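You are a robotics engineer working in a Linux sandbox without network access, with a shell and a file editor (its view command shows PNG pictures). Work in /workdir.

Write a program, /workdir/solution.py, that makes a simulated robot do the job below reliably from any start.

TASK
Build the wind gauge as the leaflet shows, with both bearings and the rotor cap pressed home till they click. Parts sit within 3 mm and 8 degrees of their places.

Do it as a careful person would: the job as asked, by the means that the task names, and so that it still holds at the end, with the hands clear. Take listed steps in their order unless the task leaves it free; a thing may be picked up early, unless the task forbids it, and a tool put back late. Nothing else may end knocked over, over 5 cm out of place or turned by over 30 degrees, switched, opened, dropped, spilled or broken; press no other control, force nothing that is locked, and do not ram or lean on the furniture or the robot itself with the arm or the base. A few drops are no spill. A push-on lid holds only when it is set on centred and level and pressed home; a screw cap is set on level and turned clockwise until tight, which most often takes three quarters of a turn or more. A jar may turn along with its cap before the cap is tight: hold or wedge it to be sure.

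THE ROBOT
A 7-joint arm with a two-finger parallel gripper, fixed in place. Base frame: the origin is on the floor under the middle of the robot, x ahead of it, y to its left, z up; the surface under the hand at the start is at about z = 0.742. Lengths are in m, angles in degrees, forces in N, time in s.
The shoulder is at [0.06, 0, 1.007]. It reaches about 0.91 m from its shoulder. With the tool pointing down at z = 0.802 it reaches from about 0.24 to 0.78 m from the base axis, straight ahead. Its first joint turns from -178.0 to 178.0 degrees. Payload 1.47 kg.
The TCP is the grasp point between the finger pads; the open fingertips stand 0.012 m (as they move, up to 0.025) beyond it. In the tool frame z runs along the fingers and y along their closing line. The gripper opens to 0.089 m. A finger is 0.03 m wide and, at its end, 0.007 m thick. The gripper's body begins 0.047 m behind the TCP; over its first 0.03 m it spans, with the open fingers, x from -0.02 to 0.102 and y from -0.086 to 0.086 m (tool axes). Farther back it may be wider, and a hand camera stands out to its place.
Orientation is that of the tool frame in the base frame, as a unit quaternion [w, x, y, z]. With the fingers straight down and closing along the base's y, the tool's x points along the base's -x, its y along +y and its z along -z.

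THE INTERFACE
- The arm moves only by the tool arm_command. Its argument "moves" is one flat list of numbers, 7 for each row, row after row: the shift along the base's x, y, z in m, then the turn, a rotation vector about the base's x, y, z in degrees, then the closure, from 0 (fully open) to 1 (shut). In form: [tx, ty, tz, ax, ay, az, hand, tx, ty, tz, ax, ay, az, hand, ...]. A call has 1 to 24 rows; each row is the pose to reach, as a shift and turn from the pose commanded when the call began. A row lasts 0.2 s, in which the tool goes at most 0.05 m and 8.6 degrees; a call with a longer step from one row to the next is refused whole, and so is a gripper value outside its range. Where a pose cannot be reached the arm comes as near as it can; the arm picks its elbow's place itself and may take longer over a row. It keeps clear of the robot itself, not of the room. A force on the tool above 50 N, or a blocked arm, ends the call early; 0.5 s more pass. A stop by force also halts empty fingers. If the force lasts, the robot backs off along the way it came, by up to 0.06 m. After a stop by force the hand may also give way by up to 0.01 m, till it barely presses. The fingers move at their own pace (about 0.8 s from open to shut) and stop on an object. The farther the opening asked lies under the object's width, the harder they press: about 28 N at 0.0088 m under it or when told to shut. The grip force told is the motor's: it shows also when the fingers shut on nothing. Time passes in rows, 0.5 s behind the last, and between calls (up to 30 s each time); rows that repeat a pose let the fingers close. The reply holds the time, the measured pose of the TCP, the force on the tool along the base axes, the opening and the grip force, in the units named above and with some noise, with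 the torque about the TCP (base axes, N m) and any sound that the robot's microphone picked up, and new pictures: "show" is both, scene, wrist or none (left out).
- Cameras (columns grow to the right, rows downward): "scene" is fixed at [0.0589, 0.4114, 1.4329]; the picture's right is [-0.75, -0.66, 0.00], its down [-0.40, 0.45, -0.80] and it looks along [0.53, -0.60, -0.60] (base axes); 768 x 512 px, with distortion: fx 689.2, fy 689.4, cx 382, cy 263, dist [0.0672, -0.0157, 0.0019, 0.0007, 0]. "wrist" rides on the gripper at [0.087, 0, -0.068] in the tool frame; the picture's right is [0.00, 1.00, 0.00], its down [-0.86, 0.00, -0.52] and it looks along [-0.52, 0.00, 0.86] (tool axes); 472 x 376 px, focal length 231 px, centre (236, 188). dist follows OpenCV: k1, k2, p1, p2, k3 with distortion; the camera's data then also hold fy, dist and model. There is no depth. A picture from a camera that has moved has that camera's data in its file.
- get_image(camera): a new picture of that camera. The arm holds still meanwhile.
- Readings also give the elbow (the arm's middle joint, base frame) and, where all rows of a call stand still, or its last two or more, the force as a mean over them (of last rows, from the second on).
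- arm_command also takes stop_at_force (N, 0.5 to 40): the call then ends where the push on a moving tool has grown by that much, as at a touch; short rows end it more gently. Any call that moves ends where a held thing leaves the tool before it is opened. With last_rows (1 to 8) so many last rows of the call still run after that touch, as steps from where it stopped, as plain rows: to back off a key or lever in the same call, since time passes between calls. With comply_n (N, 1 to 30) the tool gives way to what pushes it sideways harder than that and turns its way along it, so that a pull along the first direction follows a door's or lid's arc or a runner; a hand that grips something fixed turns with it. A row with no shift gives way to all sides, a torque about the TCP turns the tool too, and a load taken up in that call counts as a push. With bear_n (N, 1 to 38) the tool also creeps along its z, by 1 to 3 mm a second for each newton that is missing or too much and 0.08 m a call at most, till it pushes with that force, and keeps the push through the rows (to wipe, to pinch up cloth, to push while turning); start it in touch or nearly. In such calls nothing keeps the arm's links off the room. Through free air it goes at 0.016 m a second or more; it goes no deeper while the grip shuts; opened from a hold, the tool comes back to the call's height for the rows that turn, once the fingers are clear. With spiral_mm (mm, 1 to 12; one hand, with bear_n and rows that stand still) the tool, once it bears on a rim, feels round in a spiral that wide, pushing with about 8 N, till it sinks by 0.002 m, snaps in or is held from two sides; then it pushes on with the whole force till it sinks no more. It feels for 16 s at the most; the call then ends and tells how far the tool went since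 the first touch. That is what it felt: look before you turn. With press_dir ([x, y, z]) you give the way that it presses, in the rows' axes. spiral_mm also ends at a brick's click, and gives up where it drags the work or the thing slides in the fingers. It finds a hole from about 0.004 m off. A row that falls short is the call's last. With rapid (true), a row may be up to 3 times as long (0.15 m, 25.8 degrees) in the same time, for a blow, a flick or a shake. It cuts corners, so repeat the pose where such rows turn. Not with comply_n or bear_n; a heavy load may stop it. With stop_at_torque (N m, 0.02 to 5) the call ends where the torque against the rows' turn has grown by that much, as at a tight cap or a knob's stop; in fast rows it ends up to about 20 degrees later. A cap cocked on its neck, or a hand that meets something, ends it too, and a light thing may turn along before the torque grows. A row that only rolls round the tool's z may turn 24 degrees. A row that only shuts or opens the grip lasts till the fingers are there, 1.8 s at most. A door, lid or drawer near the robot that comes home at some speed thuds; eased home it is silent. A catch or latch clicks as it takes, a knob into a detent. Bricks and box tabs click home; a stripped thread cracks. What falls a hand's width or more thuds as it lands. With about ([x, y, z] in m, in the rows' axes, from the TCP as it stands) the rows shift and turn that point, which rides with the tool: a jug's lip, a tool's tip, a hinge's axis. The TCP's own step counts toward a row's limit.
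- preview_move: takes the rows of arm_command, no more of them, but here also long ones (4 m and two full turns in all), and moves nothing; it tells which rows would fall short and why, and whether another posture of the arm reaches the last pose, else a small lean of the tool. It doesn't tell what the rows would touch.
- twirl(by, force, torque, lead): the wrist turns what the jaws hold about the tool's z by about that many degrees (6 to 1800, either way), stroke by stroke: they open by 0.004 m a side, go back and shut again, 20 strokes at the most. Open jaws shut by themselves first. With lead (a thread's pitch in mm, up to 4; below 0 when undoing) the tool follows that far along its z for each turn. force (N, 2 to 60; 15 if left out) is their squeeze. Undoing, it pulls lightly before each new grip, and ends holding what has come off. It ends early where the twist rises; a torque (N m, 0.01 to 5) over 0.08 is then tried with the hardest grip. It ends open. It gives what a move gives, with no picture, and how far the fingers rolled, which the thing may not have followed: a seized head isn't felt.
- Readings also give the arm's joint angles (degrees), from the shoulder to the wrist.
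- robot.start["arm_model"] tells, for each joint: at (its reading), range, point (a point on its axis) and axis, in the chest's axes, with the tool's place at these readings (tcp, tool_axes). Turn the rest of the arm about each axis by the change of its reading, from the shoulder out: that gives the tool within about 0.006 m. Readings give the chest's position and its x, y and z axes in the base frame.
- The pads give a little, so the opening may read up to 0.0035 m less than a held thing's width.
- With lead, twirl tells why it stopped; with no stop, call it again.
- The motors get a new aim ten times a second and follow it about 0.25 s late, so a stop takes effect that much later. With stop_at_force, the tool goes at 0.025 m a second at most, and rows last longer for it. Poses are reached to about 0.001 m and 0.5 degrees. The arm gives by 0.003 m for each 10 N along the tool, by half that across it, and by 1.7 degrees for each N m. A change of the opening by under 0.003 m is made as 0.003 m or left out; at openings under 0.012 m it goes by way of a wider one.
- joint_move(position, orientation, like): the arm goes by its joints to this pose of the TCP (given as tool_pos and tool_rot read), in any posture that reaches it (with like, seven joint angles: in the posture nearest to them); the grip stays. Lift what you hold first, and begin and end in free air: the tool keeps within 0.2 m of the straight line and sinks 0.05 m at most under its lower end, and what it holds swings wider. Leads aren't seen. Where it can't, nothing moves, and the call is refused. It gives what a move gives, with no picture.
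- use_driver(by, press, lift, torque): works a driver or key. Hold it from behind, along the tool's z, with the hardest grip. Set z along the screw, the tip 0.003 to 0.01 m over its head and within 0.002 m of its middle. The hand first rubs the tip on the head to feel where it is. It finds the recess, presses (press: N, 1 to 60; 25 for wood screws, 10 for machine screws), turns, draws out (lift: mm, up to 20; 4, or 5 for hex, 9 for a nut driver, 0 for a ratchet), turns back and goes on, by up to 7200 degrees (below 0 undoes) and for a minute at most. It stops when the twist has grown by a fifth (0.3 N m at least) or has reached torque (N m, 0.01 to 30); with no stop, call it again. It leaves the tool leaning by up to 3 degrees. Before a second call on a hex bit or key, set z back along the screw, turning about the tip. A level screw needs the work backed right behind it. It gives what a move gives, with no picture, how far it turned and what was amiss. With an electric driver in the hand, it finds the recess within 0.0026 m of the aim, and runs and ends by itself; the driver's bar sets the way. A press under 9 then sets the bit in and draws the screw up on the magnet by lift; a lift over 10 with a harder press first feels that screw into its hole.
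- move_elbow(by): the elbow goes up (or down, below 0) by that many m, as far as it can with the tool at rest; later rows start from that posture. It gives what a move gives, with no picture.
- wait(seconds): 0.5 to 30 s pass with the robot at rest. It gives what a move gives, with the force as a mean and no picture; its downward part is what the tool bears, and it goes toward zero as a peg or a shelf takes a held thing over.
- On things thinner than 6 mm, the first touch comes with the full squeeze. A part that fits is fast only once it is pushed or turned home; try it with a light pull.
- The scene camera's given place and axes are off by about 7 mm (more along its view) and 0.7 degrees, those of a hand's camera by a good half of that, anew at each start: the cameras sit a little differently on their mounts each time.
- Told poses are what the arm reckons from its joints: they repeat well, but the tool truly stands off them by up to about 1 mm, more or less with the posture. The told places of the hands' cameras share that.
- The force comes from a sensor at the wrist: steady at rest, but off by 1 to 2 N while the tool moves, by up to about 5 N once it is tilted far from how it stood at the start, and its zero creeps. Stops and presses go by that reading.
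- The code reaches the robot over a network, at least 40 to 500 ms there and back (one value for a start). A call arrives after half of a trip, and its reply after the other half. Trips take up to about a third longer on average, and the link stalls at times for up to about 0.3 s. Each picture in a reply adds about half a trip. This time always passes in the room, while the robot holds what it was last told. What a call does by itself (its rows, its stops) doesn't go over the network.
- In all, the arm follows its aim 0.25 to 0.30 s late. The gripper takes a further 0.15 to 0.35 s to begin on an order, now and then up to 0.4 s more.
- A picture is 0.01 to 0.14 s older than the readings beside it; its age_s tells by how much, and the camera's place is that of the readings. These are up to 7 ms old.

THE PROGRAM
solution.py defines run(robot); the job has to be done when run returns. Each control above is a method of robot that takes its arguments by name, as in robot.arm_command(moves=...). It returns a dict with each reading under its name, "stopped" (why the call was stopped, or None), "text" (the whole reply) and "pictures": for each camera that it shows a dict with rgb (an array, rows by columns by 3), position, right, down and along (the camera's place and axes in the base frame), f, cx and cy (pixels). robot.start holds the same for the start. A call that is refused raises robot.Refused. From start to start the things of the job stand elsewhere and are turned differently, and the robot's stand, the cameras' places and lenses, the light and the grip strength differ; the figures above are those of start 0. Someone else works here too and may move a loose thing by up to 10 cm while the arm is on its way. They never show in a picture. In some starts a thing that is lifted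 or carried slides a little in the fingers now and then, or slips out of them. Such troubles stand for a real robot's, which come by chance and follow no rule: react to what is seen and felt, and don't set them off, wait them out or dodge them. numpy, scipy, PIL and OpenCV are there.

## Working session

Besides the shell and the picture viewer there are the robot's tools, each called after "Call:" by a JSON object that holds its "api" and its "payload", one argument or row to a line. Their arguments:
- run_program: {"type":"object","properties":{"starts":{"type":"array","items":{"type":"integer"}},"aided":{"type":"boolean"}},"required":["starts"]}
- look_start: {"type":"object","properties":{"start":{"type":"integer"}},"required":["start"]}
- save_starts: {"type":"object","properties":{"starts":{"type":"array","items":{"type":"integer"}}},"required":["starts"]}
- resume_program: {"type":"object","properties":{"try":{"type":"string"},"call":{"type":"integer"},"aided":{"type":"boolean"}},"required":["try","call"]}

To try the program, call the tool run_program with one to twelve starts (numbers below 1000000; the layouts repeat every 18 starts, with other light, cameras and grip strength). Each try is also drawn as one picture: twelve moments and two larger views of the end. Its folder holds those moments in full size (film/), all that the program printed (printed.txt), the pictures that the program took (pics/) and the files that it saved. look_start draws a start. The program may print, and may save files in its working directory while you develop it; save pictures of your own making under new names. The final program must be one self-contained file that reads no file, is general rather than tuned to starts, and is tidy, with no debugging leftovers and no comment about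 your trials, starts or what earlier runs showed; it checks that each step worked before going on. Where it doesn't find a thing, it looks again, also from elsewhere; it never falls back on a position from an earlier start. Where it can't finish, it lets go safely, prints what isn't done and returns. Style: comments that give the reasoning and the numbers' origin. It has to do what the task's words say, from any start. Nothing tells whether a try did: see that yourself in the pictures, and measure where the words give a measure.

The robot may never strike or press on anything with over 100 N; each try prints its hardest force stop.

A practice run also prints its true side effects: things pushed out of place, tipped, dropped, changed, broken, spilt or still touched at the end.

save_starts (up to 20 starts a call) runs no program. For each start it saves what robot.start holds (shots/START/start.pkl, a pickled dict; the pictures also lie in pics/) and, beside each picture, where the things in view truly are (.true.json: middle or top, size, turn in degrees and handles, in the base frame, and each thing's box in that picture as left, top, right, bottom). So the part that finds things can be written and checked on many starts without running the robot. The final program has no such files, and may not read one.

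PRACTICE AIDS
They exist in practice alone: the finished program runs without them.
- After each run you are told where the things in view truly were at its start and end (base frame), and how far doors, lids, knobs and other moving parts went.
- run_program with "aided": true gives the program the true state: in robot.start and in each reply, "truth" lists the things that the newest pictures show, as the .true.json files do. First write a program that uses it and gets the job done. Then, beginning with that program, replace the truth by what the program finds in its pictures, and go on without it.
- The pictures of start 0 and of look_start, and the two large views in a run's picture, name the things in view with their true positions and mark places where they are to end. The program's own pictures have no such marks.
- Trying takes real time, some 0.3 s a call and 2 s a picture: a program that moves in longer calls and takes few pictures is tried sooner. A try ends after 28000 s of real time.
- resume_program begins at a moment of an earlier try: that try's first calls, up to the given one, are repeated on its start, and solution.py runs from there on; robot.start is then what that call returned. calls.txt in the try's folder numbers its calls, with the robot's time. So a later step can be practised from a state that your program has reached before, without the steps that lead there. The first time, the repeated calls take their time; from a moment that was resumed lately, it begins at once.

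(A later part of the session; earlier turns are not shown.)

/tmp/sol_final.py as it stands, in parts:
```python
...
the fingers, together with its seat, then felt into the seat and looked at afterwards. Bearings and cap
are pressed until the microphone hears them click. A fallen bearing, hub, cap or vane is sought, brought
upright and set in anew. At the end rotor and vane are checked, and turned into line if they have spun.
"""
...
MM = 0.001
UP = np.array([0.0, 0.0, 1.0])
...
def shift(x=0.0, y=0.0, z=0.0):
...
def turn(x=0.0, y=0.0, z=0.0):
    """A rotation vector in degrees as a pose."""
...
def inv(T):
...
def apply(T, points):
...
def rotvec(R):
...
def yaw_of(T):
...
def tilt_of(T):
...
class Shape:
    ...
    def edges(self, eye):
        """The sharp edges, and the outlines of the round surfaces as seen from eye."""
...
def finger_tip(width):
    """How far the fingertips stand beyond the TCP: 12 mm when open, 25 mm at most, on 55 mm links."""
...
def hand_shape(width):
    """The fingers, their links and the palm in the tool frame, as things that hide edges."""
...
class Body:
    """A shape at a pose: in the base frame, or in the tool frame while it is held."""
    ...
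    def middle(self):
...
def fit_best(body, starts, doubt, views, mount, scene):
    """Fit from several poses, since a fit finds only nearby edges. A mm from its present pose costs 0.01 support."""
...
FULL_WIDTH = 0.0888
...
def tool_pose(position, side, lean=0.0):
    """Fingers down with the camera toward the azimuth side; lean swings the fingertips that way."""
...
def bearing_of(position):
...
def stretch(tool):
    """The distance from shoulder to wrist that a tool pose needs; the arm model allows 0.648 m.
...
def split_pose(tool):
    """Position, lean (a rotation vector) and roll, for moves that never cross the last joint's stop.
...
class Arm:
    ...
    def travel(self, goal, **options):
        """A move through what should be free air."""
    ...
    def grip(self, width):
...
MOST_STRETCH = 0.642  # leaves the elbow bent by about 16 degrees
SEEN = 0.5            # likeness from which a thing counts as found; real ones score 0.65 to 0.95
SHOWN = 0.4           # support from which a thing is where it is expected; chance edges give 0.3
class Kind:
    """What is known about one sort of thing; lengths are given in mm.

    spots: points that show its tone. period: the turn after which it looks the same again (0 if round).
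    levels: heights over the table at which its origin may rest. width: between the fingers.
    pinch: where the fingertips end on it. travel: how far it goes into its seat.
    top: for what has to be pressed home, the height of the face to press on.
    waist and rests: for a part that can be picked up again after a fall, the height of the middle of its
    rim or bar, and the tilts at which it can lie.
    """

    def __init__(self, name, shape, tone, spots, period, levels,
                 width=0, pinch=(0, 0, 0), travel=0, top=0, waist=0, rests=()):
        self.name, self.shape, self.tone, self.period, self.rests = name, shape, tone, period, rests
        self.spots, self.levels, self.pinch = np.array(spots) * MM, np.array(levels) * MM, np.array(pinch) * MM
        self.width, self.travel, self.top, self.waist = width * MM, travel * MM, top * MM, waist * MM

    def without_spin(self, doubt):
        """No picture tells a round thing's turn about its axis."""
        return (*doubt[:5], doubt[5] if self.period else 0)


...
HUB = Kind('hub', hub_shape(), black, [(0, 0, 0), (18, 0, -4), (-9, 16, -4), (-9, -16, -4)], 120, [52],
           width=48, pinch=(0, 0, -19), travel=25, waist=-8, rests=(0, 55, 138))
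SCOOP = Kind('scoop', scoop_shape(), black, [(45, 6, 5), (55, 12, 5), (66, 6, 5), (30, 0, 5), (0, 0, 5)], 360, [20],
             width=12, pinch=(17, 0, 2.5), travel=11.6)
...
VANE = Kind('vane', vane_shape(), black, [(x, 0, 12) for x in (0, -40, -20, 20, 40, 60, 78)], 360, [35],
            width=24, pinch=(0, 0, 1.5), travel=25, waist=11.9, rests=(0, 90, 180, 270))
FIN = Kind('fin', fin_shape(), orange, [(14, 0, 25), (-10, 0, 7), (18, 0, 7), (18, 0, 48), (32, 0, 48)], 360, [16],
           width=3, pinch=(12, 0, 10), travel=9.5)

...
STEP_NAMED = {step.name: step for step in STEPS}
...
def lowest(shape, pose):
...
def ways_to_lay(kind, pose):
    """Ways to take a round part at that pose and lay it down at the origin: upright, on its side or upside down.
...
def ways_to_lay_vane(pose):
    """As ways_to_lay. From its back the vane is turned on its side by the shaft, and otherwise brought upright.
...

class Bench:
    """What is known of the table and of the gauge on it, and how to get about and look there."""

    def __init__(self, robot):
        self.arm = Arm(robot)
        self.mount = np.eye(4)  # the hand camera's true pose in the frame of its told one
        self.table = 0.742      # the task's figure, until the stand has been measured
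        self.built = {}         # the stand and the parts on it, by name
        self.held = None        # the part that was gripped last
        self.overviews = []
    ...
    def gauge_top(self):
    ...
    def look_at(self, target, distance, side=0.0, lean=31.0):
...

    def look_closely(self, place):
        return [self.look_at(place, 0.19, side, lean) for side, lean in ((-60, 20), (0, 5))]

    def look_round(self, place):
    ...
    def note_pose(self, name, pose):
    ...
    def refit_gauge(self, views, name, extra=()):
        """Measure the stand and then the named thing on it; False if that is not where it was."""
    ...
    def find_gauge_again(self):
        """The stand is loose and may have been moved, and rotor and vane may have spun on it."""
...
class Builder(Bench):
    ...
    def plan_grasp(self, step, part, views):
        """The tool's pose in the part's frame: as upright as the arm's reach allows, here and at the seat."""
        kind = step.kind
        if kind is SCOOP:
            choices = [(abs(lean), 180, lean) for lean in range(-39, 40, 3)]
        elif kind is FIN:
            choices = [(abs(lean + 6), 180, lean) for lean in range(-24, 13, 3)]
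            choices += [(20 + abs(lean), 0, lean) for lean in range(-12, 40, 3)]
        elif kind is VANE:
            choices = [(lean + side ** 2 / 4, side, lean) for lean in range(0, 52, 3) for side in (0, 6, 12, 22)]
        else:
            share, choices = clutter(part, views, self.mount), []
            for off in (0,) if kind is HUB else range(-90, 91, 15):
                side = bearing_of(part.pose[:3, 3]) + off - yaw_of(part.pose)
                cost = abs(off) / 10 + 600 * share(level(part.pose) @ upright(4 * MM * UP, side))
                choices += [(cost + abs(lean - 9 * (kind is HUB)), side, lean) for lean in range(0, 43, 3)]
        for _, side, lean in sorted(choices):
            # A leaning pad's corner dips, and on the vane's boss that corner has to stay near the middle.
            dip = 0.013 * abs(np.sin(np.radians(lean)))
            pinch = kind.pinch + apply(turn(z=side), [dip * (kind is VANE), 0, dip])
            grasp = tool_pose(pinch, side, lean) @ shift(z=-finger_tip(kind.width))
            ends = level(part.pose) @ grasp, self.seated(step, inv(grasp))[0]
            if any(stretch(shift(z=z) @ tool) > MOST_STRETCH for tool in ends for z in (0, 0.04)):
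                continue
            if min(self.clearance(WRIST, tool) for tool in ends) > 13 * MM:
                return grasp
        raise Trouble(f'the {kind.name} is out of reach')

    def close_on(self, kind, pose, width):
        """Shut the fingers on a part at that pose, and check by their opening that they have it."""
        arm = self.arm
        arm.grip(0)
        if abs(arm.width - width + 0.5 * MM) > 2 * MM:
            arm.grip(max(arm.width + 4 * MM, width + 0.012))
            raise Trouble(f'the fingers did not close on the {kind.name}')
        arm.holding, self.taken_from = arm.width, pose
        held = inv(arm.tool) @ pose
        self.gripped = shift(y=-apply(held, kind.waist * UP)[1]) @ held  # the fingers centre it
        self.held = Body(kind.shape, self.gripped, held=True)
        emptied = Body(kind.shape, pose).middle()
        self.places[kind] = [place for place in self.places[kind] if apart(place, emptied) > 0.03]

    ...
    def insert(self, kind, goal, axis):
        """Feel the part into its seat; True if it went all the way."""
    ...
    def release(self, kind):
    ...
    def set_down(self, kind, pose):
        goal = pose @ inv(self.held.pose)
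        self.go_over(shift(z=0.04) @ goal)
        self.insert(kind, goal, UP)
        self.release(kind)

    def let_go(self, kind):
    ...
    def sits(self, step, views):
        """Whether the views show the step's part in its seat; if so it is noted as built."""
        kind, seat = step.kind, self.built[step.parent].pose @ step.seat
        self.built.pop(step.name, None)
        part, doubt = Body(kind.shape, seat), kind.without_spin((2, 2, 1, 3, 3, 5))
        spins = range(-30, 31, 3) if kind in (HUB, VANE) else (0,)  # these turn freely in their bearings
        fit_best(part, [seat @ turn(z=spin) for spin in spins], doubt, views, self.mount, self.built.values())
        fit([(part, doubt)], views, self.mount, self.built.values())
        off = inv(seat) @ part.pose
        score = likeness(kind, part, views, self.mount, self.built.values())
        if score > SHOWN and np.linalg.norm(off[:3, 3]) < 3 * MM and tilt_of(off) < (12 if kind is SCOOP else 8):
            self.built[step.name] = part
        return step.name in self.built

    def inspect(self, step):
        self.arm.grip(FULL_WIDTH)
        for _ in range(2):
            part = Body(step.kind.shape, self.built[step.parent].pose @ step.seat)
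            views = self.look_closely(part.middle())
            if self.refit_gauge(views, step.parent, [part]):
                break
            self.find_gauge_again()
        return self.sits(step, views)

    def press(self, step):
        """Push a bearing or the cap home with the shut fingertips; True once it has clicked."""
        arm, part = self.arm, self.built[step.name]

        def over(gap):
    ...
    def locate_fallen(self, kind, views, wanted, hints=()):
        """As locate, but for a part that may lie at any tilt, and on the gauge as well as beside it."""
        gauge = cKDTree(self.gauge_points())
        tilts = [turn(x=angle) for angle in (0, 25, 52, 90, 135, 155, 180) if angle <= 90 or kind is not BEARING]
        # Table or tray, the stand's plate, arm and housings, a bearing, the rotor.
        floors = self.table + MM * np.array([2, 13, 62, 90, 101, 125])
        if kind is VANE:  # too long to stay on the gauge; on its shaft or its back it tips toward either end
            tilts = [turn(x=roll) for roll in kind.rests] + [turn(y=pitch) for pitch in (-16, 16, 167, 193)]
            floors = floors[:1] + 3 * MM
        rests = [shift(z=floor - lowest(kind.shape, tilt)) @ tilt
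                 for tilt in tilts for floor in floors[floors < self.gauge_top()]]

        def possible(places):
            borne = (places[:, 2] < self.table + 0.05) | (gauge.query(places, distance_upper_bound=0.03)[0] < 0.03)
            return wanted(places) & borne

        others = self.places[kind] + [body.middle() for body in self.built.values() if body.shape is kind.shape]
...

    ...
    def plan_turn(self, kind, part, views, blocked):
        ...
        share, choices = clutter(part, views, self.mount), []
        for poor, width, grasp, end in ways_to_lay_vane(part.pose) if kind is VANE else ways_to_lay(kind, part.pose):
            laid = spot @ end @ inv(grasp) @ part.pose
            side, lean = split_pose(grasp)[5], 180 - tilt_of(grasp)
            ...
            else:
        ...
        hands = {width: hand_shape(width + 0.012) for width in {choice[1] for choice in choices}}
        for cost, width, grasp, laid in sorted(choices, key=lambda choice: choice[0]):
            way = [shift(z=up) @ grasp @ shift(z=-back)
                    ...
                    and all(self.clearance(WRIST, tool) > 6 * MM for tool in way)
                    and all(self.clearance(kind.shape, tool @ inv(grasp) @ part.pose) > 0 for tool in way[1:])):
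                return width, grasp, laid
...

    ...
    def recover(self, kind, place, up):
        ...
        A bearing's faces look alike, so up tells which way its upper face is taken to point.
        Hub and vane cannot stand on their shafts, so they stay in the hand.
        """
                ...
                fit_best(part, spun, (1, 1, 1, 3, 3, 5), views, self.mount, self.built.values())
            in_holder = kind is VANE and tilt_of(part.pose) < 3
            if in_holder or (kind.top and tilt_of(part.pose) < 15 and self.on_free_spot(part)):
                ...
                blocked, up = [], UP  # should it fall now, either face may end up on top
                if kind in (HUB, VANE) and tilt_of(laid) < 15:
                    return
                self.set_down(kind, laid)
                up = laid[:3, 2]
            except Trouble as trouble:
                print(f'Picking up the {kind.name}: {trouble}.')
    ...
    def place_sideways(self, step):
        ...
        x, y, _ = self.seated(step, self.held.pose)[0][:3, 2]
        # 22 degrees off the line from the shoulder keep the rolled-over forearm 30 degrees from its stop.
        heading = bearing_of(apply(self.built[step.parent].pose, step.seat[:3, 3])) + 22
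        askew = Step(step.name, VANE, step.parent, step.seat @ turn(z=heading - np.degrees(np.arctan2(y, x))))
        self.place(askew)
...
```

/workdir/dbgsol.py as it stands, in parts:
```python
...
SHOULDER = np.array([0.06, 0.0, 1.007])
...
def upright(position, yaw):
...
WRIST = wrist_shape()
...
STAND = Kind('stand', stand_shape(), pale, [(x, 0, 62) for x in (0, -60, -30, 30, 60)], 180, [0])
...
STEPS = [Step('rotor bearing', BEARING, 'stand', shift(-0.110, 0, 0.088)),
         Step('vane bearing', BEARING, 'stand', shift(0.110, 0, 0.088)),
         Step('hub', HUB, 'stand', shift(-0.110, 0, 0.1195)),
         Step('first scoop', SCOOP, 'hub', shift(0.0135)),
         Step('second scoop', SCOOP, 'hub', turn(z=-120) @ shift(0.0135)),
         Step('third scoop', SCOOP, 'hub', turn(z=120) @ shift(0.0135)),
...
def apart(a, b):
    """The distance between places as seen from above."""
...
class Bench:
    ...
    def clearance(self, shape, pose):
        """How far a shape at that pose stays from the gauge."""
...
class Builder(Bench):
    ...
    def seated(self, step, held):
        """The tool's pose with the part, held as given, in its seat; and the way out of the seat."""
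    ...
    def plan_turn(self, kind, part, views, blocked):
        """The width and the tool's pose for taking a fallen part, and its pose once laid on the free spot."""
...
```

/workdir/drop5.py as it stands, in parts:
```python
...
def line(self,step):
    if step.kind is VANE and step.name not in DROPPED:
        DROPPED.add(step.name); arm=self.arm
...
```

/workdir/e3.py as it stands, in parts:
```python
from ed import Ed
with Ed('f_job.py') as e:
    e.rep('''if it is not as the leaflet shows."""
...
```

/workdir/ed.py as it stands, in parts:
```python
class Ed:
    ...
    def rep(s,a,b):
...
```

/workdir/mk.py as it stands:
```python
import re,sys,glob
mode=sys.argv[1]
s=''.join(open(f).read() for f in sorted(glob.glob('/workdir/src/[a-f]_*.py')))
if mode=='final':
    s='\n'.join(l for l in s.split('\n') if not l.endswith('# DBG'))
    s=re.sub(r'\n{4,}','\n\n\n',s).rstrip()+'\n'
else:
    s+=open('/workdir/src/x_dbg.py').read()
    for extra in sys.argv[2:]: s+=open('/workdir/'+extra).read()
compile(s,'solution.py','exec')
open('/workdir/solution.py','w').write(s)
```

View /workdir/m386.png

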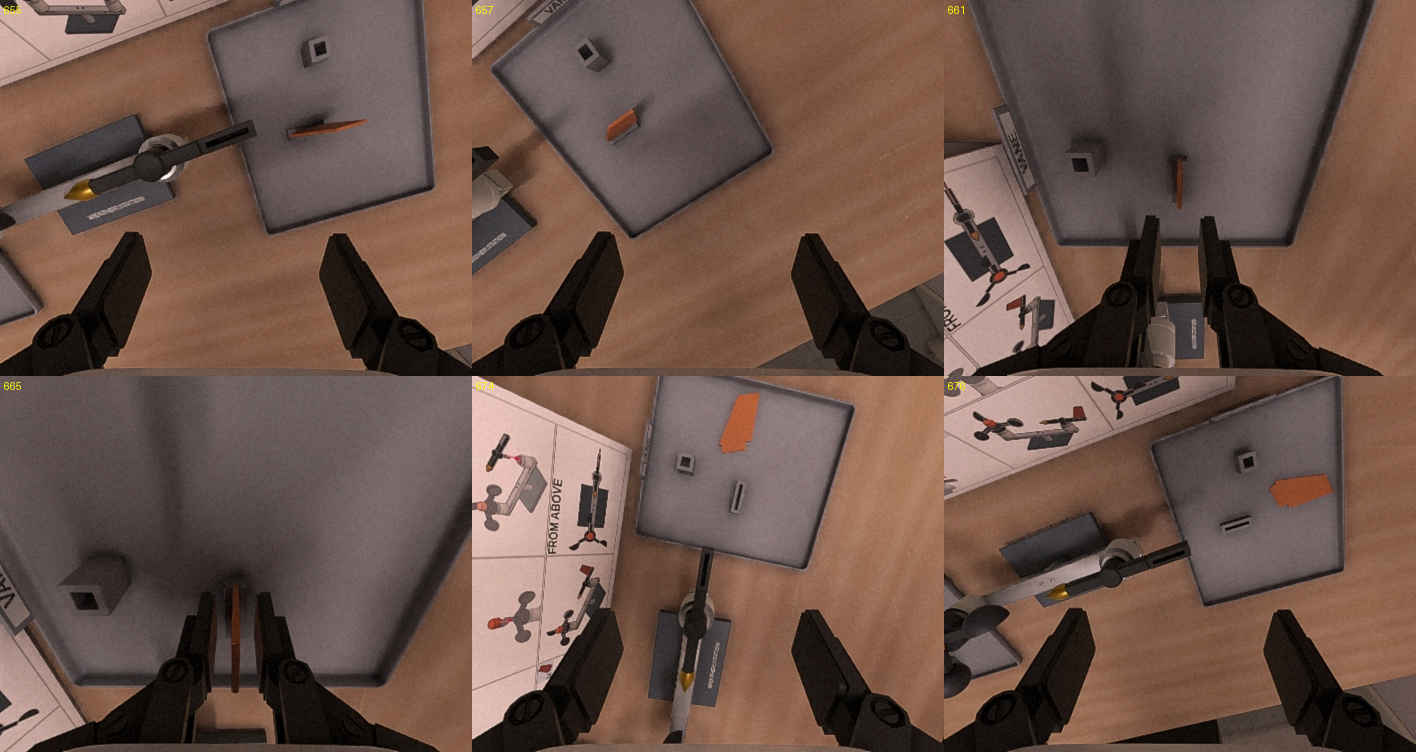

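```bash
cd /workdir && cp -r src src_old11 && cat > e9.py <<'E'
from ed import Ed
with Ed('f_job.py') as e:
    # --- seat check
    e.rep("""        kind, seat = step.kind, self.built[step.parent].pose @ step.seat
        self.built.pop(step.name, None)
        part, doubt = Body(kind.shape, seat), kind.without_spin((2, 2, 1, 3, 3, 5))
        spins = range(-30, 31, 3) if kind in (HUB, VANE) else (0,)  # these turn freely in their bearings
        fit_best(part, [seat @ turn(z=spin) for spin in spins], doubt, views, self.mount, self.built.values())
""","""        kind, parent = step.kind, self.built[step.parent].pose
        seat = parent @ step.seat
        self.built.pop(step.name, None)
        part, doubt, starts = Body(kind.shape, seat), kind.without_spin((2, 2, 1, 3, 3, 5)), [seat]
        if kind in (HUB, VANE):  # these turn freely in their bearings
            starts = [seat @ turn(z=spin) for spin in range(-30, 31, 3)]
        elif kind is SCOOP:  # it droops in its socket, and the round hub tells its own turn only roughly
            starts = [parent @ turn(z=spin) @ step.seat @ turn(y=dip) for spin in range(-9, 10, 3) for dip in (0, 4)]
        fit_best(part, starts, doubt, views, self.mount, self.built.values())
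""")
    e.rep("""(12 if kind is SCOOP else 8):
            self.built[step.name] = part
""","""(12 if kind is SCOOP else 8):
            if kind is SCOOP:
                self.note_pose(step.parent, parent @ turn(z=yaw_of(off)))
            self.built[step.name] = part
""")
    e.rep("""    def inspect(self, step):
        self.arm.grip(FULL_WIDTH)
        for _ in range(2):
            part = Body(step.kind.shape, self.built[step.parent].pose @ step.seat)
            views = self.look_closely(part.middle())
            if self.refit_gauge(views, step.parent, [part]):
                break
            self.find_gauge_again()
        return self.sits(step, views)
""","""    def inspect(self, step):
        \"\"\"Look whether the step's part sits, and if it does not seem to, once more from other sides.\"\"\"
        self.arm.grip(FULL_WIDTH)
        for side in (0, 80):
            for _ in range(2):
                part = Body(step.kind.shape, self.built[step.parent].pose @ step.seat)
                views = self.look_closely(part.middle(), side)
                if self.refit_gauge(views, step.parent, [part]):
                    break
                self.find_gauge_again()
            if self.sits(step, views):
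                return True
        return False
""")
    e.rep("""    def look_closely(self, place):
        return [self.look_at(place, 0.19, side, lean) for side, lean in ((-60, 20), (0, 5))]
""","""    def look_closely(self, place, side=0):
        return [self.look_at(place, 0.19, side - 60, 20), self.look_at(place, 0.19, side, 5)]
""")
    # --- flat fin
    e.rep("width=3, pinch=(12, 0, 10), travel=9.5)","width=3, pinch=(12, 0, 10), travel=9.5, waist=21.5, rests=(0, 90, 270))")
    e.rep("""    rim or bar, and the tilts""","""    rim, bar or blade, and the tilts""")
    e.rep("""class Bench:
""","""def holds_on_edges(pose):
    \"\"\"Holds that pinch a flat fin by the ends of its tab, by top and bottom, or by its two slanting edges.

    A leaning pad gets at the 3 mm edge with its lower corner alone. So each pinch is given by that corner's
    x and z on the fin, the direction in which the pad's end runs on from there, and the width.
    Yields how poor the hold is, the width, and the tool's pose in the fin's frame.
    \"\"\"
    pinches = (0, -1.5, -90, 31.4), (9.3, 22.9, 0, 64.8), (19.3, 22.9, 180, 64.8), (9, 13.5, 66.4, 36.4)
    face, ground = np.sign(pose[2, 1]), lowest(FIN.shape, pose)
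    for poor, (x, z, direction, width) in enumerate(pinches):
        corner = shift(x * MM, -2 * MM * face, z * MM) @ turn(y=-direction) @ turn(x=-90 * face)  # brushes the ground
        for lean, side in product(range(0, 33, 4), (0, 180)):
            hold = corner @ tool_pose([0, 0, 0], 0, lean) @ shift(0.015, 0, -finger_tip(width * MM)) @ turn(z=side)
            if lowest(hand_shape(width * MM), pose @ hold) > ground - 3 * MM:
                yield poor, width * MM, hold


def ways_to_lay_fin(pose, vane, spot):
    \"\"\"As ways_to_lay, with the origin at that spot. The fin has to end up held by its faces.

    So it is first laid on the vane's boss, jutting out toward the robot, and taken from there by the level hand.
    Where a hold does not allow that, it is carried into the open instead.
    \"\"\"
    boss, centroid = apply(vane, 0.0209 * UP), [0.0115, 0, FIN.waist]
    camera = turn(z=180 * (pose[2, 1] < 0))  # on the level hand's right, as for the vane
    for lean in range(0, 40, 3):  # as little as the reach to the slot allows
        approach = tool_pose(centroid, 0, lean)
        by_faces = approach @ shift(0.010, 0, -0.010 - finger_tip(FIN.width)) @ camera
        if stretch(shift(z=0.04) @ vane @ STEP_NAMED['fin'].seat @ by_faces) < MOST_STRETCH:
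            break
    # The centroid comes 4 mm in front of the boss's middle, which is 8 mm inside its rim.
    perch = tool_pose(boss, bearing_of(boss) + LEVEL_HEADING, 90) @ turn(z=90) @ inv(approach @ shift(z=0.004) @ camera)
    if np.linalg.norm(apply(pose, centroid) - boss) < 0.015 and np.linalg.norm(rotvec(pose @ inv(perch))) < 12:
        for back in range(0, 12, 2):  # the lower finger lifts it off by a millimetre
            yield back - 100, FIN.width, shift(z=MM) @ pose @ by_faces @ shift(z=-back * MM), by_faces
    for poor, width, hold in holds_on_edges(pose):
        end = perch @ hold
        if stretch(end @ shift(z=-0.06)) < MOST_STRETCH and abs(split_pose(end)[5] - bearing_of(boss)) < 140:
            yield poor, width, pose @ hold, inv(spot) @ end
        else:
            end = shift(z=FIN.width / 2) @ turn(x=np.copysign(90, pose[2, 1])) @ shift(z=-FIN.waist) @ hold
            yield poor + 5, width, pose @ hold, turn(z=90 - split_pose(end)[5]) @ end  # the camera away from the robot


class Bench:
""")
    e.rep("""        # 22 degrees off the line from the shoulder keep the rolled-over forearm 30 degrees from its stop.
        heading = bearing_of(apply(self.built[step.parent].pose, step.seat[:3, 3])) + 22
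""","""        heading = bearing_of(apply(self.built[step.parent].pose, step.seat[:3, 3])) + LEVEL_HEADING
""")
    e.rep("""SEEN = 0.5 ""","""LEVEL_HEADING = 22    # a level hand so far left of the line from the shoulder keeps the forearm 30 degrees off its stop
SEEN = 0.5 """)
    e.rep("""        self.gripped = shift(y=-apply(held, kind.waist * UP)[1]) @ held  # the fingers centre it
""","""        by_edges = kind is FIN and width > FIN.width
        self.gripped = held if by_edges else shift(y=-apply(held, kind.waist * UP)[1]) @ held  # the fingers centre it
""")
    e.rep("""        self.insert(kind, goal, UP)
        self.release(kind)
""","""        if kind is FIN and tilt_of(pose) > 45:  # a push would prise a flat fin out of the fingers
            self.arm.travel(goal, step=0.004)
        else:
            self.insert(kind, goal, UP)
        self.release(kind)
""")
    e.rep("""            floors = floors[:1] + 3 * MM
""","""            floors = floors[:1] + 3 * MM
        elif kind is FIN:  # the table, a tray or the holder on it, the stand's plate, the vane's boss
            tilts, floors = [turn(x=roll) for roll in kind.rests], self.table + MM * np.array([1, 5, 13, 122])
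""")
    e.rep("floors[floors < self.gauge_top()]]","floors[floors < self.gauge_top() + 2 * MM]]")
    e.rep("""        for poor, width, grasp, end in ways_to_lay_vane(part.pose) if kind is VANE else ways_to_lay(kind, part.pose):
""","""        if kind is FIN:
            ways = ways_to_lay_fin(part.pose, self.built['vane'].pose, spot)
        else:
            ways = ways_to_lay_vane(part.pose) if kind is VANE else ways_to_lay(kind, part.pose)
        for poor, width, grasp, end in ways:
""")
    e.rep("tool @ inv(grasp) @ part.pose) > 0 for tool in way[1:])):","tool @ inv(grasp) @ part.pose) > graze for tool in way[1:])):")
    e.rep("""        for cost, width, grasp, laid in sorted(choices""","""        graze = -2 * MM if kind is FIN else 0  # the fin is drawn off along the face that it lies on
        for cost, width, grasp, laid in sorted(choices""")
    e.rep("in_holder = kind is VANE and tilt_of(part.pose) < 3","in_holder = tilt_of(part.pose) < {VANE: 3, FIN: 12}.get(kind, 0)")
    e.rep("Hub and vane cannot stand on their shafts, so they stay in the hand.","Hub, vane and fin cannot stand by themselves, so they stay in the hand.")
    e.rep("""                if kind in (HUB, VANE) and tilt_of(laid) < 15:
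                    return
                self.set_down(kind, laid)
                up = laid[:3, 2]
""","""                if kind in (HUB, VANE, FIN) and tilt_of(laid) < 15:
                    return
                self.set_down(kind, laid)
                self.arm.last_held, up = Body(kind.shape, laid).middle(), laid[:3, 2]
""")
with Ed('a_geom.py') as e:
    e.rep("""A fallen bearing, hub, cap or vane is sought, brought
upright and set in anew.""","""A fallen part other than a scoop is sought, brought
upright and set in anew.""")
E
PYTHONPATH=. python3 e9.py && sed 's/step.kind is VANE and/step.kind is FIN and/' drop5.py > drop6.py && cp solution.py /tmp/sol_final.py && python3 mk.py debug && cp solution.py dbgsol.py && python3 off384.py; awk 'length>120' src/*.py | grep -v DBG | grep -v '^ *t=\|LOG\|print'; cat summ.sh story.sh
```

```text
mount [4.6 1.3 4.9][-0.   0.2 -0. ] stand [665.6  -7.4 736.9][  0.    0.  -89.3] [0.88 0.84 0.96 0.87 0.87 0.8  0.76]

   stand 0.84 2 [-0.1  0.1]hub True
   best [ 0.3 -0.  -0.5] [ 0.2 -0.4  0.2] 0.85  result [ 0.1  0.2 -0.5][0.4 0.2 0.2] 0.86
True
hub vs seat [ 0.1  0.2 -0.5][0.4 0.2 0.2]
   stand 0.71 1 [ 0.  -0.7]   hub 0.86 1 [0.  0.6]hub vs seat [-0.5  0.3 -0.4][-0.1  0.2  0. ]
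   stand 0.76 2 [-0.  0.]   hub 0.77 2 [-0.1  0.1]hub vs seat [-0.6  0.2 -0.4][-0.3  0.1  0.1]
   stand 0.81 2 [0.  0.5]   hub 0.91 2 [ 0.  -1.6]first scoop True
   best [ 0.4 -0.9 -1.8] [3.3 1.4 0.2] 0.79  result [0.8 0.3 0.7][-1.4  4.  -0. ] 0.81
True
hub vs seat [ 1.1  0.2 -0.3][-0.   2.4  0.7]
   stand 0.79 1 [0.2 0.3]   hub 0.79 1 [ 0.1 -0.4]hub vs seat [ 1.4  0.3 -0.3][-0.9  2.5  1. ]
   stand 0.7 2 [-0.  -0.1]   hub 0.77 2 [ 0.1 -0.1]hub vs seat [ 1.5  0.3 -0.1][-1.2  3.1  1.7]
   stand 0.74 2 [-0.2 -0.2]   hub 0.81 2 [-0.9  0.6]second scoop True
   best [-0.8  1.3 -3.9] [-3.2 -5.3 -1.1] 0.8  result [ 0.9 -0.2  0.1][ 0.7  6.4 -0.8] 0.82
True
hub vs seat [ 0.9 -0.6 -0. ][-0.2  2.3  2.3]
   stand 0.82 1 [-0.   0.4]   hub 0.75 1 [-0.2 -0. ]hub vs seat [ 0.9 -0.8 -0.1][2.  1.3 1.9]
   stand 0.81 2 [-0.  -0.2]   hub 0.69 2 [-0.1  0.1]hub vs seat [ 0.8 -0.9 -0.3][2.  1.2 2.2]
   stand 0.72 2 [-0.  -0.2]   hub 0.74 2 [0.8 0.7]third scoop True
   best [ 2.4 -1.7 -2.5] [-1.1  4.8 -3.2] 0.78  result [ 0.7 -0.8  0.6][ 1.9  4.9 -3.1] 0.78
True
hub vs seat [ 0.1 -0.1 -0.5][0.7 0.4 2.1]
[(0.7676615715026855, 1.0), (0.8681948184967041, 0.9098102609877217)]
MID=dict(bearing=[0,0,.007],hub=[0,0,-.0125],scoop=[.036,.0075,.005],cap=[0,0,.008],vane=[.0025,0,-.0036],fin=[.01,0,.023],arm=[0,0,.046])
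#!/bin/bash
# summ.sh NNN : short story of each try
for d in runs/$1_*; do echo -n "## ${d##*start}: "; awk '/^==/{h=$0; next} /^(DONE|TROUBLE|CRASH)|^[A-Za-z ]+: |^The |^Not|!!|FAILED/{ if(h){printf "%s | ",h; h=""}; s=$0; sub(/FAILED.*/,"FAILED",s); sub(/stopped in row/,"row",s); sub(/the force on the tool changed.*/,"force",s); gsub(/ +/," ",s); printf "%s | ",substr(s,1,170)} END{print ""}' $d/printed.txt; done
#!/bin/bash
# story.sh file : the recovery lines only
grep -v '^      D' $1 | grep -E '^==|fallen|  turn|^  tilt|^[A-Za-z ]+: |!!|FAILED|SHORT|press|DONE|TROUBLE|CRASH|Error|line [0-9]' | sed -E 's/ +/ /g; s/.*(press .*)/ \1/; s/\(the readings.*//; s/None stopped in row.*asked.*/touch/; s/(FAILED|SHORT).*(\[[^]]*\]F\[[^]]*\])$/\1 \2/; s/fallen \[([0-9.]+)(, [0-9.]+)?[^]]*\]/f\1\2/g; s/ -?0\.0$//; /thud None/d' | cut -c1-${2:-200} | tr '\n' '|' | sed 's/|==/\n==/g; s/| f/\n f/g'; echo
```

```bash
cd /workdir && cat > finplan.py <<'E'
import glob,json,io,contextlib,time,collections
from dbgsol import *
stands=[(0.666,-0.008,-89),(0.661,0.004,-93),(0.692,0.028,-82),(0.636,-0.283,-99),(0.658,-0.046,-98),(0.649,-0.116,-94),(0.684,0.004,-91),(0.701,0.07,-75),(0.687,-0.178,-95),(0.681,-0.121,-93),(0.661,0.148,-81),(0.656,-0.187,-104)]
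fins=[(0.631,-0.319),(0.622,-0.295),(0.699,-0.237),(0.548,-0.537),(0.594,-0.331),(0.595,-0.379),(0.61,-0.277),(0.724,-0.199),(0.623,-0.459),(0.623,-0.387),(0.682,-0.148),(0.547,-0.469)]
import dbgsol
dbgsol.clutter=lambda *a:(lambda *b:0)
rng=np.random.default_rng(0)
for (x,y,a),f in zip(stands,fins):
    b=Builder.__new__(Builder); b.table=0.742; b.mount=np.eye(4); b.built={'stand':Body(STAND.shape,upright([x,y,0.742],a))}
    for s in STEPS[:-1]: b.built[s.name]=Body(s.kind.shape,b.built[s.parent].pose@s.seat)
    for face in (90,-90):
        pose=upright([f[0]+rng.normal()*0.05,f[1]+rng.normal()*0.05,0.7475],rng.uniform(0,360))@turn(x=face)@shift(-0.0115,0,-0.0215)
        out=f'{x,y,face} r={apart(pose[:3,3],SHOULDER):.2f}'
        for k in range(4):
            try:
                with contextlib.redirect_stdout(io.StringIO()): w,g,laid=b.plan_turn(FIN,Body(FIN.shape,pose),[],[])
            except Hopeless: out+=' HOPELESS'; break
            out+=f' | w{w*1000:.0f} lean{180-tilt_of(g):.0f} sw{split_pose(g)[5]-bearing_of(g[:3,3]):.0f} z{laid[2,3]-0.742:.3f}'
            if tilt_of(laid)<15:
                t=b.seated(STEPS[-1],inv(g)@pose)[0]
                out+=f' seat lean{180-tilt_of(t):.0f} st{stretch(shift(z=.04)@t):.3f} cl{b.clearance(WRIST,t):.3f} sw{split_pose(t)[5]-bearing_of(t[:3,3]):.0f} tips{(apply(inv(pose)@g,finger_tip(.003)*UP)/MM).round()}'; break
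            pose=laid
        print(out)
E
time python3 finplan.py
```

```text
(0.666, -0.008, 90) r=0.64 | w65 lean0 sw44 z0.124 | w3 lean90 sw-66 z0.000 seat lean0 st0.601 cl0.097 sw-71 tips[21.  1. 32.]
(0.666, -0.008, -90) r=0.66 | w65 lean0 sw-1 z0.124 | w3 lean90 sw-67 z-0.000 seat lean0 st0.599 cl0.077 sw109 tips[22. -1. 31.]
(0.661, 0.004, 90) r=0.70 | w31 lean0 sw-51 z0.124 | w3 lean90 sw-65 z-0.004 seat lean0 st0.582 cl0.100 sw-75 tips[22.  1. 35.]
(0.661, 0.004, -90) r=0.60 | w31 lean0 sw-52 z0.124 | w3 lean90 sw-67 z0.000 seat lean0 st0.579 cl0.077 sw105 tips[21. -1. 32.]
(0.692, 0.028, 90) r=0.60 | w31 lean0 sw16 z0.124 | w3 lean90 sw-66 z-0.000 seat lean0 st0.636 cl0.097 sw-68 tips[21.  1. 32.]
(0.692, 0.028, -90) r=0.65 | w65 lean0 sw39 z0.124 | w3 lean90 sw-68 z0.000 seat lean0 st0.634 cl0.077 sw112 tips[21. -1. 31.]
(0.636, -0.283, 90) r=0.68 | w65 lean12 sw53 z0.124 | w3 lean90 sw-66 z0.000 seat lean15 st0.639 cl0.081 sw-59 tips[19.  1. 34.]
(0.636, -0.283, -90) r=0.77 | w36 lean20 sw-15 z0.002 | w65 lean16 sw139 z0.124 | w3 lean90 sw-68 z0.000 seat lean15 st0.638 cl0.068 sw121 tips[19. -1. 34.]
(0.658, -0.046, 90) r=0.64 | w65 lean0 sw28 z0.124 | w3 lean90 sw-65 z-0.004 seat lean0 st0.580 cl0.100 sw-75 tips[21.  1. 35.]
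(0.658, -0.046, -90) r=0.58 | w65 lean0 sw-89 z0.124 | w3 lean90 sw-67 z-0.000 seat lean0 st0.577 cl0.077 sw105 tips[21. -1. 31.]
(0.649, -0.116, 90) r=0.60 | w65 lean0 sw-94 z0.124 | w3 lean90 sw-66 z-0.000 seat lean0 st0.612 cl0.097 sw-66 tips[21.  1. 31.]
(0.649, -0.116, -90) r=0.69 | w65 lean0 sw-35 z0.124 | w3 lean90 sw-67 z0.000 seat lean0 st0.610 cl0.077 sw114 tips[21. -1. 31.]
(0.684, 0.004, 90) r=0.58 | w65 lean0 sw5 z0.124 | w3 lean90 sw-66 z-0.002 seat lean0 st0.608 cl0.098 sw-74 tips[21.  1. 34.]
(0.684, 0.004, -90) r=0.73 | w65 lean0 sw-36 z0.124 | w3 lean90 sw-68 z0.000 seat lean0 st0.606 cl0.077 sw106 tips[22. -1. 31.]
(0.701, 0.07, 90) r=0.75 HOPELESS
(0.701, 0.07, -90) r=0.65 | w65 lean20 sw-125 z0.124 | w3 lean90 sw-68 z0.000 seat lean9 st0.637 cl0.072 sw114 tips[20. -1. 33.]
(0.687, -0.178, 90) r=0.77 HOPELESS
(0.687, -0.178, -90) r=0.70 | w65 lean0 sw62 z0.124 | w3 lean90 sw-68 z0.000 seat lean15 st0.636 cl0.068 sw116 tips[19. -1. 34.]
(0.681, -0.121, 90) r=0.64 | w31 lean0 sw-69 z0.124 | w3 lean90 sw-66 z0.000 seat lean3 st0.638 cl0.097 sw-66 tips[21.  1. 32.]
(0.681, -0.121, -90) r=0.76 | w31 lean16 sw-33 z0.124 | w3 lean90 sw-68 z-0.000 seat lean3 st0.636 cl0.076 sw114 tips[21. -1. 32.]
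(0.661, 0.148, 90) r=0.61 | w65 lean0 sw51 z0.124 | w3 lean90 sw-66 z-0.004 seat lean0 st0.594 cl0.100 sw-77 tips[21.  1. 36.]
(0.661, 0.148, -90) r=0.59 | w65 lean0 sw-104 z0.124 | w3 lean90 sw-67 z0.000 seat lean0 st0.590 cl0.077 sw103 tips[21. -1. 31.]
(0.656, -0.187, 90) r=0.70 | w31 lean0 sw-100 z0.124 | w3 lean90 sw-66 z-0.000 seat lean0 st0.623 cl0.097 sw-70 tips[21.  1. 32.]
(0.656, -0.187, -90) r=0.60 | w31 lean0 sw-61 z0.124 | w3 lean90 sw-68 z0.000 seat lean0 st0.621 cl0.077 sw110 tips[21. -1. 32.]
real	0m5.965s
user	0m5.720s
sys	0m0.375s
```

```bash
cd /workdir && sed -i 's/for lean, side in product(range(0, 33, 4), (0, 180)):/for lean, side in product(range(0, 45, 4), (0, 180)):/' src/f_job.py && python3 mk.py debug && cp solution.py dbgsol.py && python3 finplan.py | grep -n '0.701\|0.687' && python3 mk.py debug drop6.py
```

```text
15:(0.701, 0.07, 90) r=0.75 HOPELESS
16:(0.701, 0.07, -90) r=0.65 | w65 lean20 sw-125 z0.124 | w3 lean90 sw-68 z0.000 seat lean9 st0.637 cl0.072 sw114 tips[20. -1. 33.]
17:(0.687, -0.178, 90) r=0.77 HOPELESS
18:(0.687, -0.178, -90) r=0.70 | w65 lean0 sw62 z0.124 | w3 lean90 sw-68 z0.000 seat lean15 st0.636 cl0.068 sw116 tips[19. -1. 34.]
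```

Call:
{"api": "run_program", "payload": {
  "starts": [384,385,386,387,388,389,390,391,392,393,394,395],
  "aided": true
}}

```text
start 384: the program ran to its end; ended at 1614 s after 578 calls; force stops 0; side effects: none; picture: runs/057_start384/film.png
truly, at the start (base frame, m): wind gauge arm middle [0.666, -0.008, 0.783], turned -89.0 degrees; rotor hub middle [0.686, 0.362, 0.776], turned -89.0 degrees; wind scoop middle [0.72, 0.272, 0.762], turned -89.0 degrees; wind scoop middle [0.645, 0.271, 0.762], turned -89.0 degrees; wind scoop middle [0.57, 0.27, 0.762], turned -89.0 degrees; wind vane middle [0.703, -0.345, 0.769], turned -97.0 degrees; tail fin middle [0.631, -0.319, 0.776], turned -97.0 degrees; sealed bearing middle [0.564, -0.29, 0.748], turned -97.0 degrees; sealed bearing middle [0.555, -0.364, 0.748], turned -97.0 degrees; rotor cap middle [0.586, 0.361, 0.749], turned -89.0 degrees; rotor parts tray middle [0.637, 0.292, 0.754], turned -89.0 degrees
truly, at the end (base frame, m): wind gauge arm middle [0.666, -0.008, 0.783], turned -89.0 degrees; rotor hub middle [0.686, 0.362, 0.776], turned -89.0 degrees; wind scoop middle [0.72, 0.272, 0.762], turned -89.0 degrees; wind scoop middle [0.645, 0.271, 0.762], turned -89.0 degrees; wind scoop middle [0.57, 0.27, 0.762], turned -89.0 degrees; wind vane middle [0.667, -0.12, 0.836], turned -90.0 degrees; tail fin middle [0.67, -0.269, 0.742], turned -79.0 degrees; sealed bearing middle [0.554, -0.296, 0.748], turned -98.0 degrees; sealed bearing middle [0.667, -0.118, 0.831], turned -71.0 degrees; rotor cap middle [0.586, 0.361, 0.749], turned -89.0 degrees
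                                                                                                                                                                                                                                                                                                                                                                                                                                                                                                                                                                                                                                                                                                                                                                                                                                                                                                                                                                                                                                                                                                                                                                                                                                                                                                                                                                                                                                                                                                                                                                                                                                                                                                                                                                                                                                                                                                                                                                                                                                                                                                                                                                                                                                                                                                                                                                                                                                                                                                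                                                                                                  .

start 385: the program ran to its end; ended at 675 s after 256 calls; force stops 0; side effects: none; picture: runs/057_start385/film.png
truly, at the start (base frame, m): wind gauge arm middle [0.661, 0.004, 0.795], turned -93.0 degrees; rotor hub middle [0.705, 0.372, 0.789], turned -93.0 degrees; wind scoop middle [0.733, 0.28, 0.774], turned -93.0 degrees; wind scoop middle [0.658, 0.284, 0.774], turned -93.0 degrees; wind scoop middle [0.583, 0.288, 0.774], turned -93.0 degrees; wind vane middle [0.69, -0.329, 0.781], turned -104.0 degrees; tail fin middle [0.622, -0.295, 0.789], turned -104.0 degrees; sealed bearing middle [0.559, -0.258, 0.76], turned -104.0 degrees; sealed bearing middle [0.541, -0.331, 0.76], turned -104.0 degrees; rotor cap middle [0.605, 0.378, 0.761], turned -93.0 degrees; rotor parts tray middle [0.651, 0.305, 0.766], turned -93.0 degrees
truly, at the end (base frame, m): wind gauge arm middle [0.661, 0.004, 0.795], turned -93.0 degrees; rotor hub middle [0.705, 0.372, 0.789], turned -93.0 degrees; wind scoop middle [0.733, 0.28, 0.774], turned -93.0 degrees; wind scoop middle [0.658, 0.284, 0.774], turned -93.0 degrees; wind scoop middle [0.583, 0.288, 0.774], turned -93.0 degrees; wind vane middle [0.656, -0.108, 0.848], turned -93.0 degrees; tail fin middle [0.565, -0.524, 0.751], turned 158.0 degrees; sealed bearing middle [0.558, -0.258, 0.76], turned -104.0 degrees; sealed bearing middle [0.656, -0.106, 0.843], turned -79.0 degrees; rotor cap middle [0.605, 0.378, 0.761], turned -93.0 degrees
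                                                                                                                                                                                                                                                                                                                                                                                                                                                                                                                                                                                                                                                                                                                                                                                                                                                                                                                                                                                                                                                                                                                                                                                                                                                                                                                                                                                                                                                                                                                                                                                                                                                                                                                                                                                                                                                                                                                                                                                                                                                                                                                                                                                                                                                                                                                                                                                                                                                                                                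                                                                                                  .

start 386: the program ran to its end; ended at 736 s after 289 calls; force stops 0; side effects: none; picture: runs/057_start386/film.png
truly, at the start (base frame, m): wind gauge arm middle [0.692, 0.028, 0.78], turned -82.0 degrees; rotor hub middle [0.663, 0.398, 0.774], turned -82.0 degrees; wind scoop middle [0.708, 0.312, 0.759], turned -82.0 degrees; wind scoop middle [0.634, 0.302, 0.759], turned -82.0 degrees; wind scoop middle [0.56, 0.291, 0.759], turned -82.0 degrees; wind vane middle [0.775, -0.247, 0.766], turned -84.0 degrees; tail fin middle [0.699, -0.237, 0.774], turned -85.0 degrees; sealed bearing middle [0.628, -0.224, 0.745], turned -85.0 degrees; sealed bearing middle [0.635, -0.299, 0.745], turned -85.0 degrees; rotor cap middle [0.564, 0.383, 0.746], turned -82.0 degrees; vane parts tray middle [0.706, -0.257, 0.751], turned -85.0 degrees
truly, at the end (base frame, m): wind gauge arm middle [0.692, 0.028, 0.78], turned -82.0 degrees; rotor hub middle [0.663, 0.398, 0.774], turned -82.0 degrees; wind scoop middle [0.708, 0.312, 0.759], turned -82.0 degrees; wind scoop middle [0.634, 0.302, 0.759], turned -82.0 degrees; wind scoop middle [0.56, 0.291, 0.759], turned -82.0 degrees; wind vane middle [0.709, -0.084, 0.833], turned -81.0 degrees; tail fin middle [0.731, -0.22, 0.753], turned 75.0 degrees; sealed bearing middle [0.627, -0.224, 0.745], turned -85.0 degrees; sealed bearing middle [0.708, -0.081, 0.828], turned -64.0 degrees; rotor cap middle [0.564, 0.383, 0.746], turned -82.0 degrees
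                                                                                                                                                                                                                                                                                                                                                                                                                                                                                                                                                                                                                                                                                                                                                                                                                                                                                                                                                                                                                                                                                                                                                                                                                                                                                                                                                                                                                                                                                                                                                                                                                                                                                                                                                                                                                                                                                                                                                                                                                                                                                                                                                                                                                                                                                                                                                                                                                                                                                                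                                                                                                  .

start 387: the program ran to its end; ended at 505 s after 221 calls; force stops 0; side effects: none; picture: runs/057_start387/film.png
truly, at the start (base frame, m): wind gauge arm middle [0.636, -0.283, 0.796], turned -99.0 degrees; rotor hub middle [0.721, 0.078, 0.789], turned -99.0 degrees; wind scoop middle [0.738, -0.017, 0.775], turned -99.0 degrees; wind scoop middle [0.664, -0.005, 0.775], turned -99.0 degrees; wind scoop middle [0.59, 0.007, 0.775], turned -99.0 degrees; wind vane middle [0.618, -0.568, 0.782], turned -101.0 degrees; tail fin middle [0.548, -0.537, 0.789], turned -101.0 degrees; sealed bearing middle [0.484, -0.504, 0.761], turned -101.0 degrees; sealed bearing middle [0.469, -0.577, 0.761], turned -101.0 degrees; rotor cap middle [0.622, 0.094, 0.762], turned -99.0 degrees
truly, at the end (base frame, m): wind gauge arm middle [0.636, -0.283, 0.796], turned -99.0 degrees; rotor hub middle [0.721, 0.078, 0.789], turned -99.0 degrees; wind scoop middle [0.738, -0.017, 0.775], turned -99.0 degrees; wind scoop middle [0.664, -0.005, 0.775], turned -99.0 degrees; wind scoop middle [0.59, 0.007, 0.775], turned -99.0 degrees; wind vane middle [0.618, -0.394, 0.849], turned -100.0 degrees; tail fin middle [0.592, -0.526, 0.755], turned -101.0 degrees; sealed bearing middle [0.483, -0.504, 0.761], turned -101.0 degrees; sealed bearing middle [0.618, -0.392, 0.844], turned -97.0 degrees; rotor cap middle [0.622, 0.094, 0.762], turned -99.0 degrees
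                                                                                                                                                                                                                                                                                                                                                                                                                                                                                                                                                                                                                                                                                                                                                                                                                                                                                                                                                                                                                                                                                                                                                                                                                                                                                                                                                                                                                                                                                                                                                                                                                                                                                                                                                                                                                                                                                                                                                                                                                                                                                                                                                                                                                                                                                                                                                                                                                                                                                                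                                                                                                  .

start 388: the program ran to its end; ended at 929 s after 356 calls; force stops 0; side effects: none; picture: runs/057_start388/film.png
truly, at the start (base frame, m): wind gauge arm middle [0.658, -0.046, 0.777], turned -98.0 degrees; rotor hub middle [0.733, 0.317, 0.771], turned -98.0 degrees; wind scoop middle [0.753, 0.222, 0.756], turned -98.0 degrees; wind scoop middle [0.679, 0.233, 0.756], turned -98.0 degrees; wind scoop middle [0.604, 0.243, 0.756], turned -98.0 degrees; wind vane middle [0.661, -0.369, 0.763], turned -107.0 degrees; tail fin middle [0.594, -0.331, 0.771], turned -107.0 degrees; sealed bearing middle [0.533, -0.292, 0.742], turned -107.0 degrees; sealed bearing middle [0.512, -0.364, 0.742], turned -107.0 degrees; rotor cap middle [0.634, 0.331, 0.743], turned -98.0 degrees; vane parts tray middle [0.593, -0.352, 0.748], turned -107.0 degrees; wind gauge leaflet middle [0.879, -0.127, 0.864], turned -98.0 degrees
truly, at the end (base frame, m): wind gauge arm middle [0.658, -0.046, 0.777], turned -98.0 degrees; rotor hub middle [0.733, 0.317, 0.771], turned -98.0 degrees; wind scoop middle [0.753, 0.222, 0.756], turned -98.0 degrees; wind scoop middle [0.679, 0.233, 0.756], turned -98.0 degrees; wind scoop middle [0.604, 0.243, 0.756], turned -98.0 degrees; wind vane middle [0.643, -0.158, 0.831], turned -98.0 degrees; tail fin middle [0.633, -0.229, 0.872], turned -98.0 degrees; sealed bearing middle [0.54, -0.295, 0.742], turned -106.0 degrees; sealed bearing middle [0.643, -0.155, 0.825], turned -83.0 degrees; rotor cap middle [0.634, 0.331, 0.743], turned -98.0 degrees
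                                                                                                                                                                                                                                                                                                                                                                                                                                                                                                                                                                                                                                                                                                                                                                                                                                                                                                                                                                                                                                                                                                                                                                                                                                                                                                                                                                                                                                                                                                                                                                                                                                                                                                                                                                                                                                                                                                                                                                                                                                                                                                                                                                                                                                                                                                                                                                                                                                                                                                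                                                                                                  .

start 389: the program ran to its end; ended at 684 s after 306 calls; force stops 0; side effects: none; picture: runs/057_start389/film.png
truly, at the start (base frame, m): wind gauge arm middle [0.649, -0.116, 0.787], turned -94.0 degrees; rotor hub middle [0.696, 0.252, 0.781], turned -94.0 degrees; wind scoop middle [0.723, 0.159, 0.766], turned -94.0 degrees; wind scoop middle [0.648, 0.164, 0.766], turned -94.0 degrees; wind scoop middle [0.574, 0.168, 0.766], turned -94.0 degrees; wind vane middle [0.67, -0.396, 0.773], turned -90.0 degrees; tail fin middle [0.595, -0.379, 0.781], turned -90.0 degrees; sealed bearing middle [0.525, -0.359, 0.752], turned -90.0 degrees; sealed bearing middle [0.525, -0.434, 0.752], turned -90.0 degrees; rotor cap middle [0.597, 0.258, 0.753], turned -94.0 degrees; vane parts tray middle [0.6, -0.399, 0.758], turned -90.0 degrees
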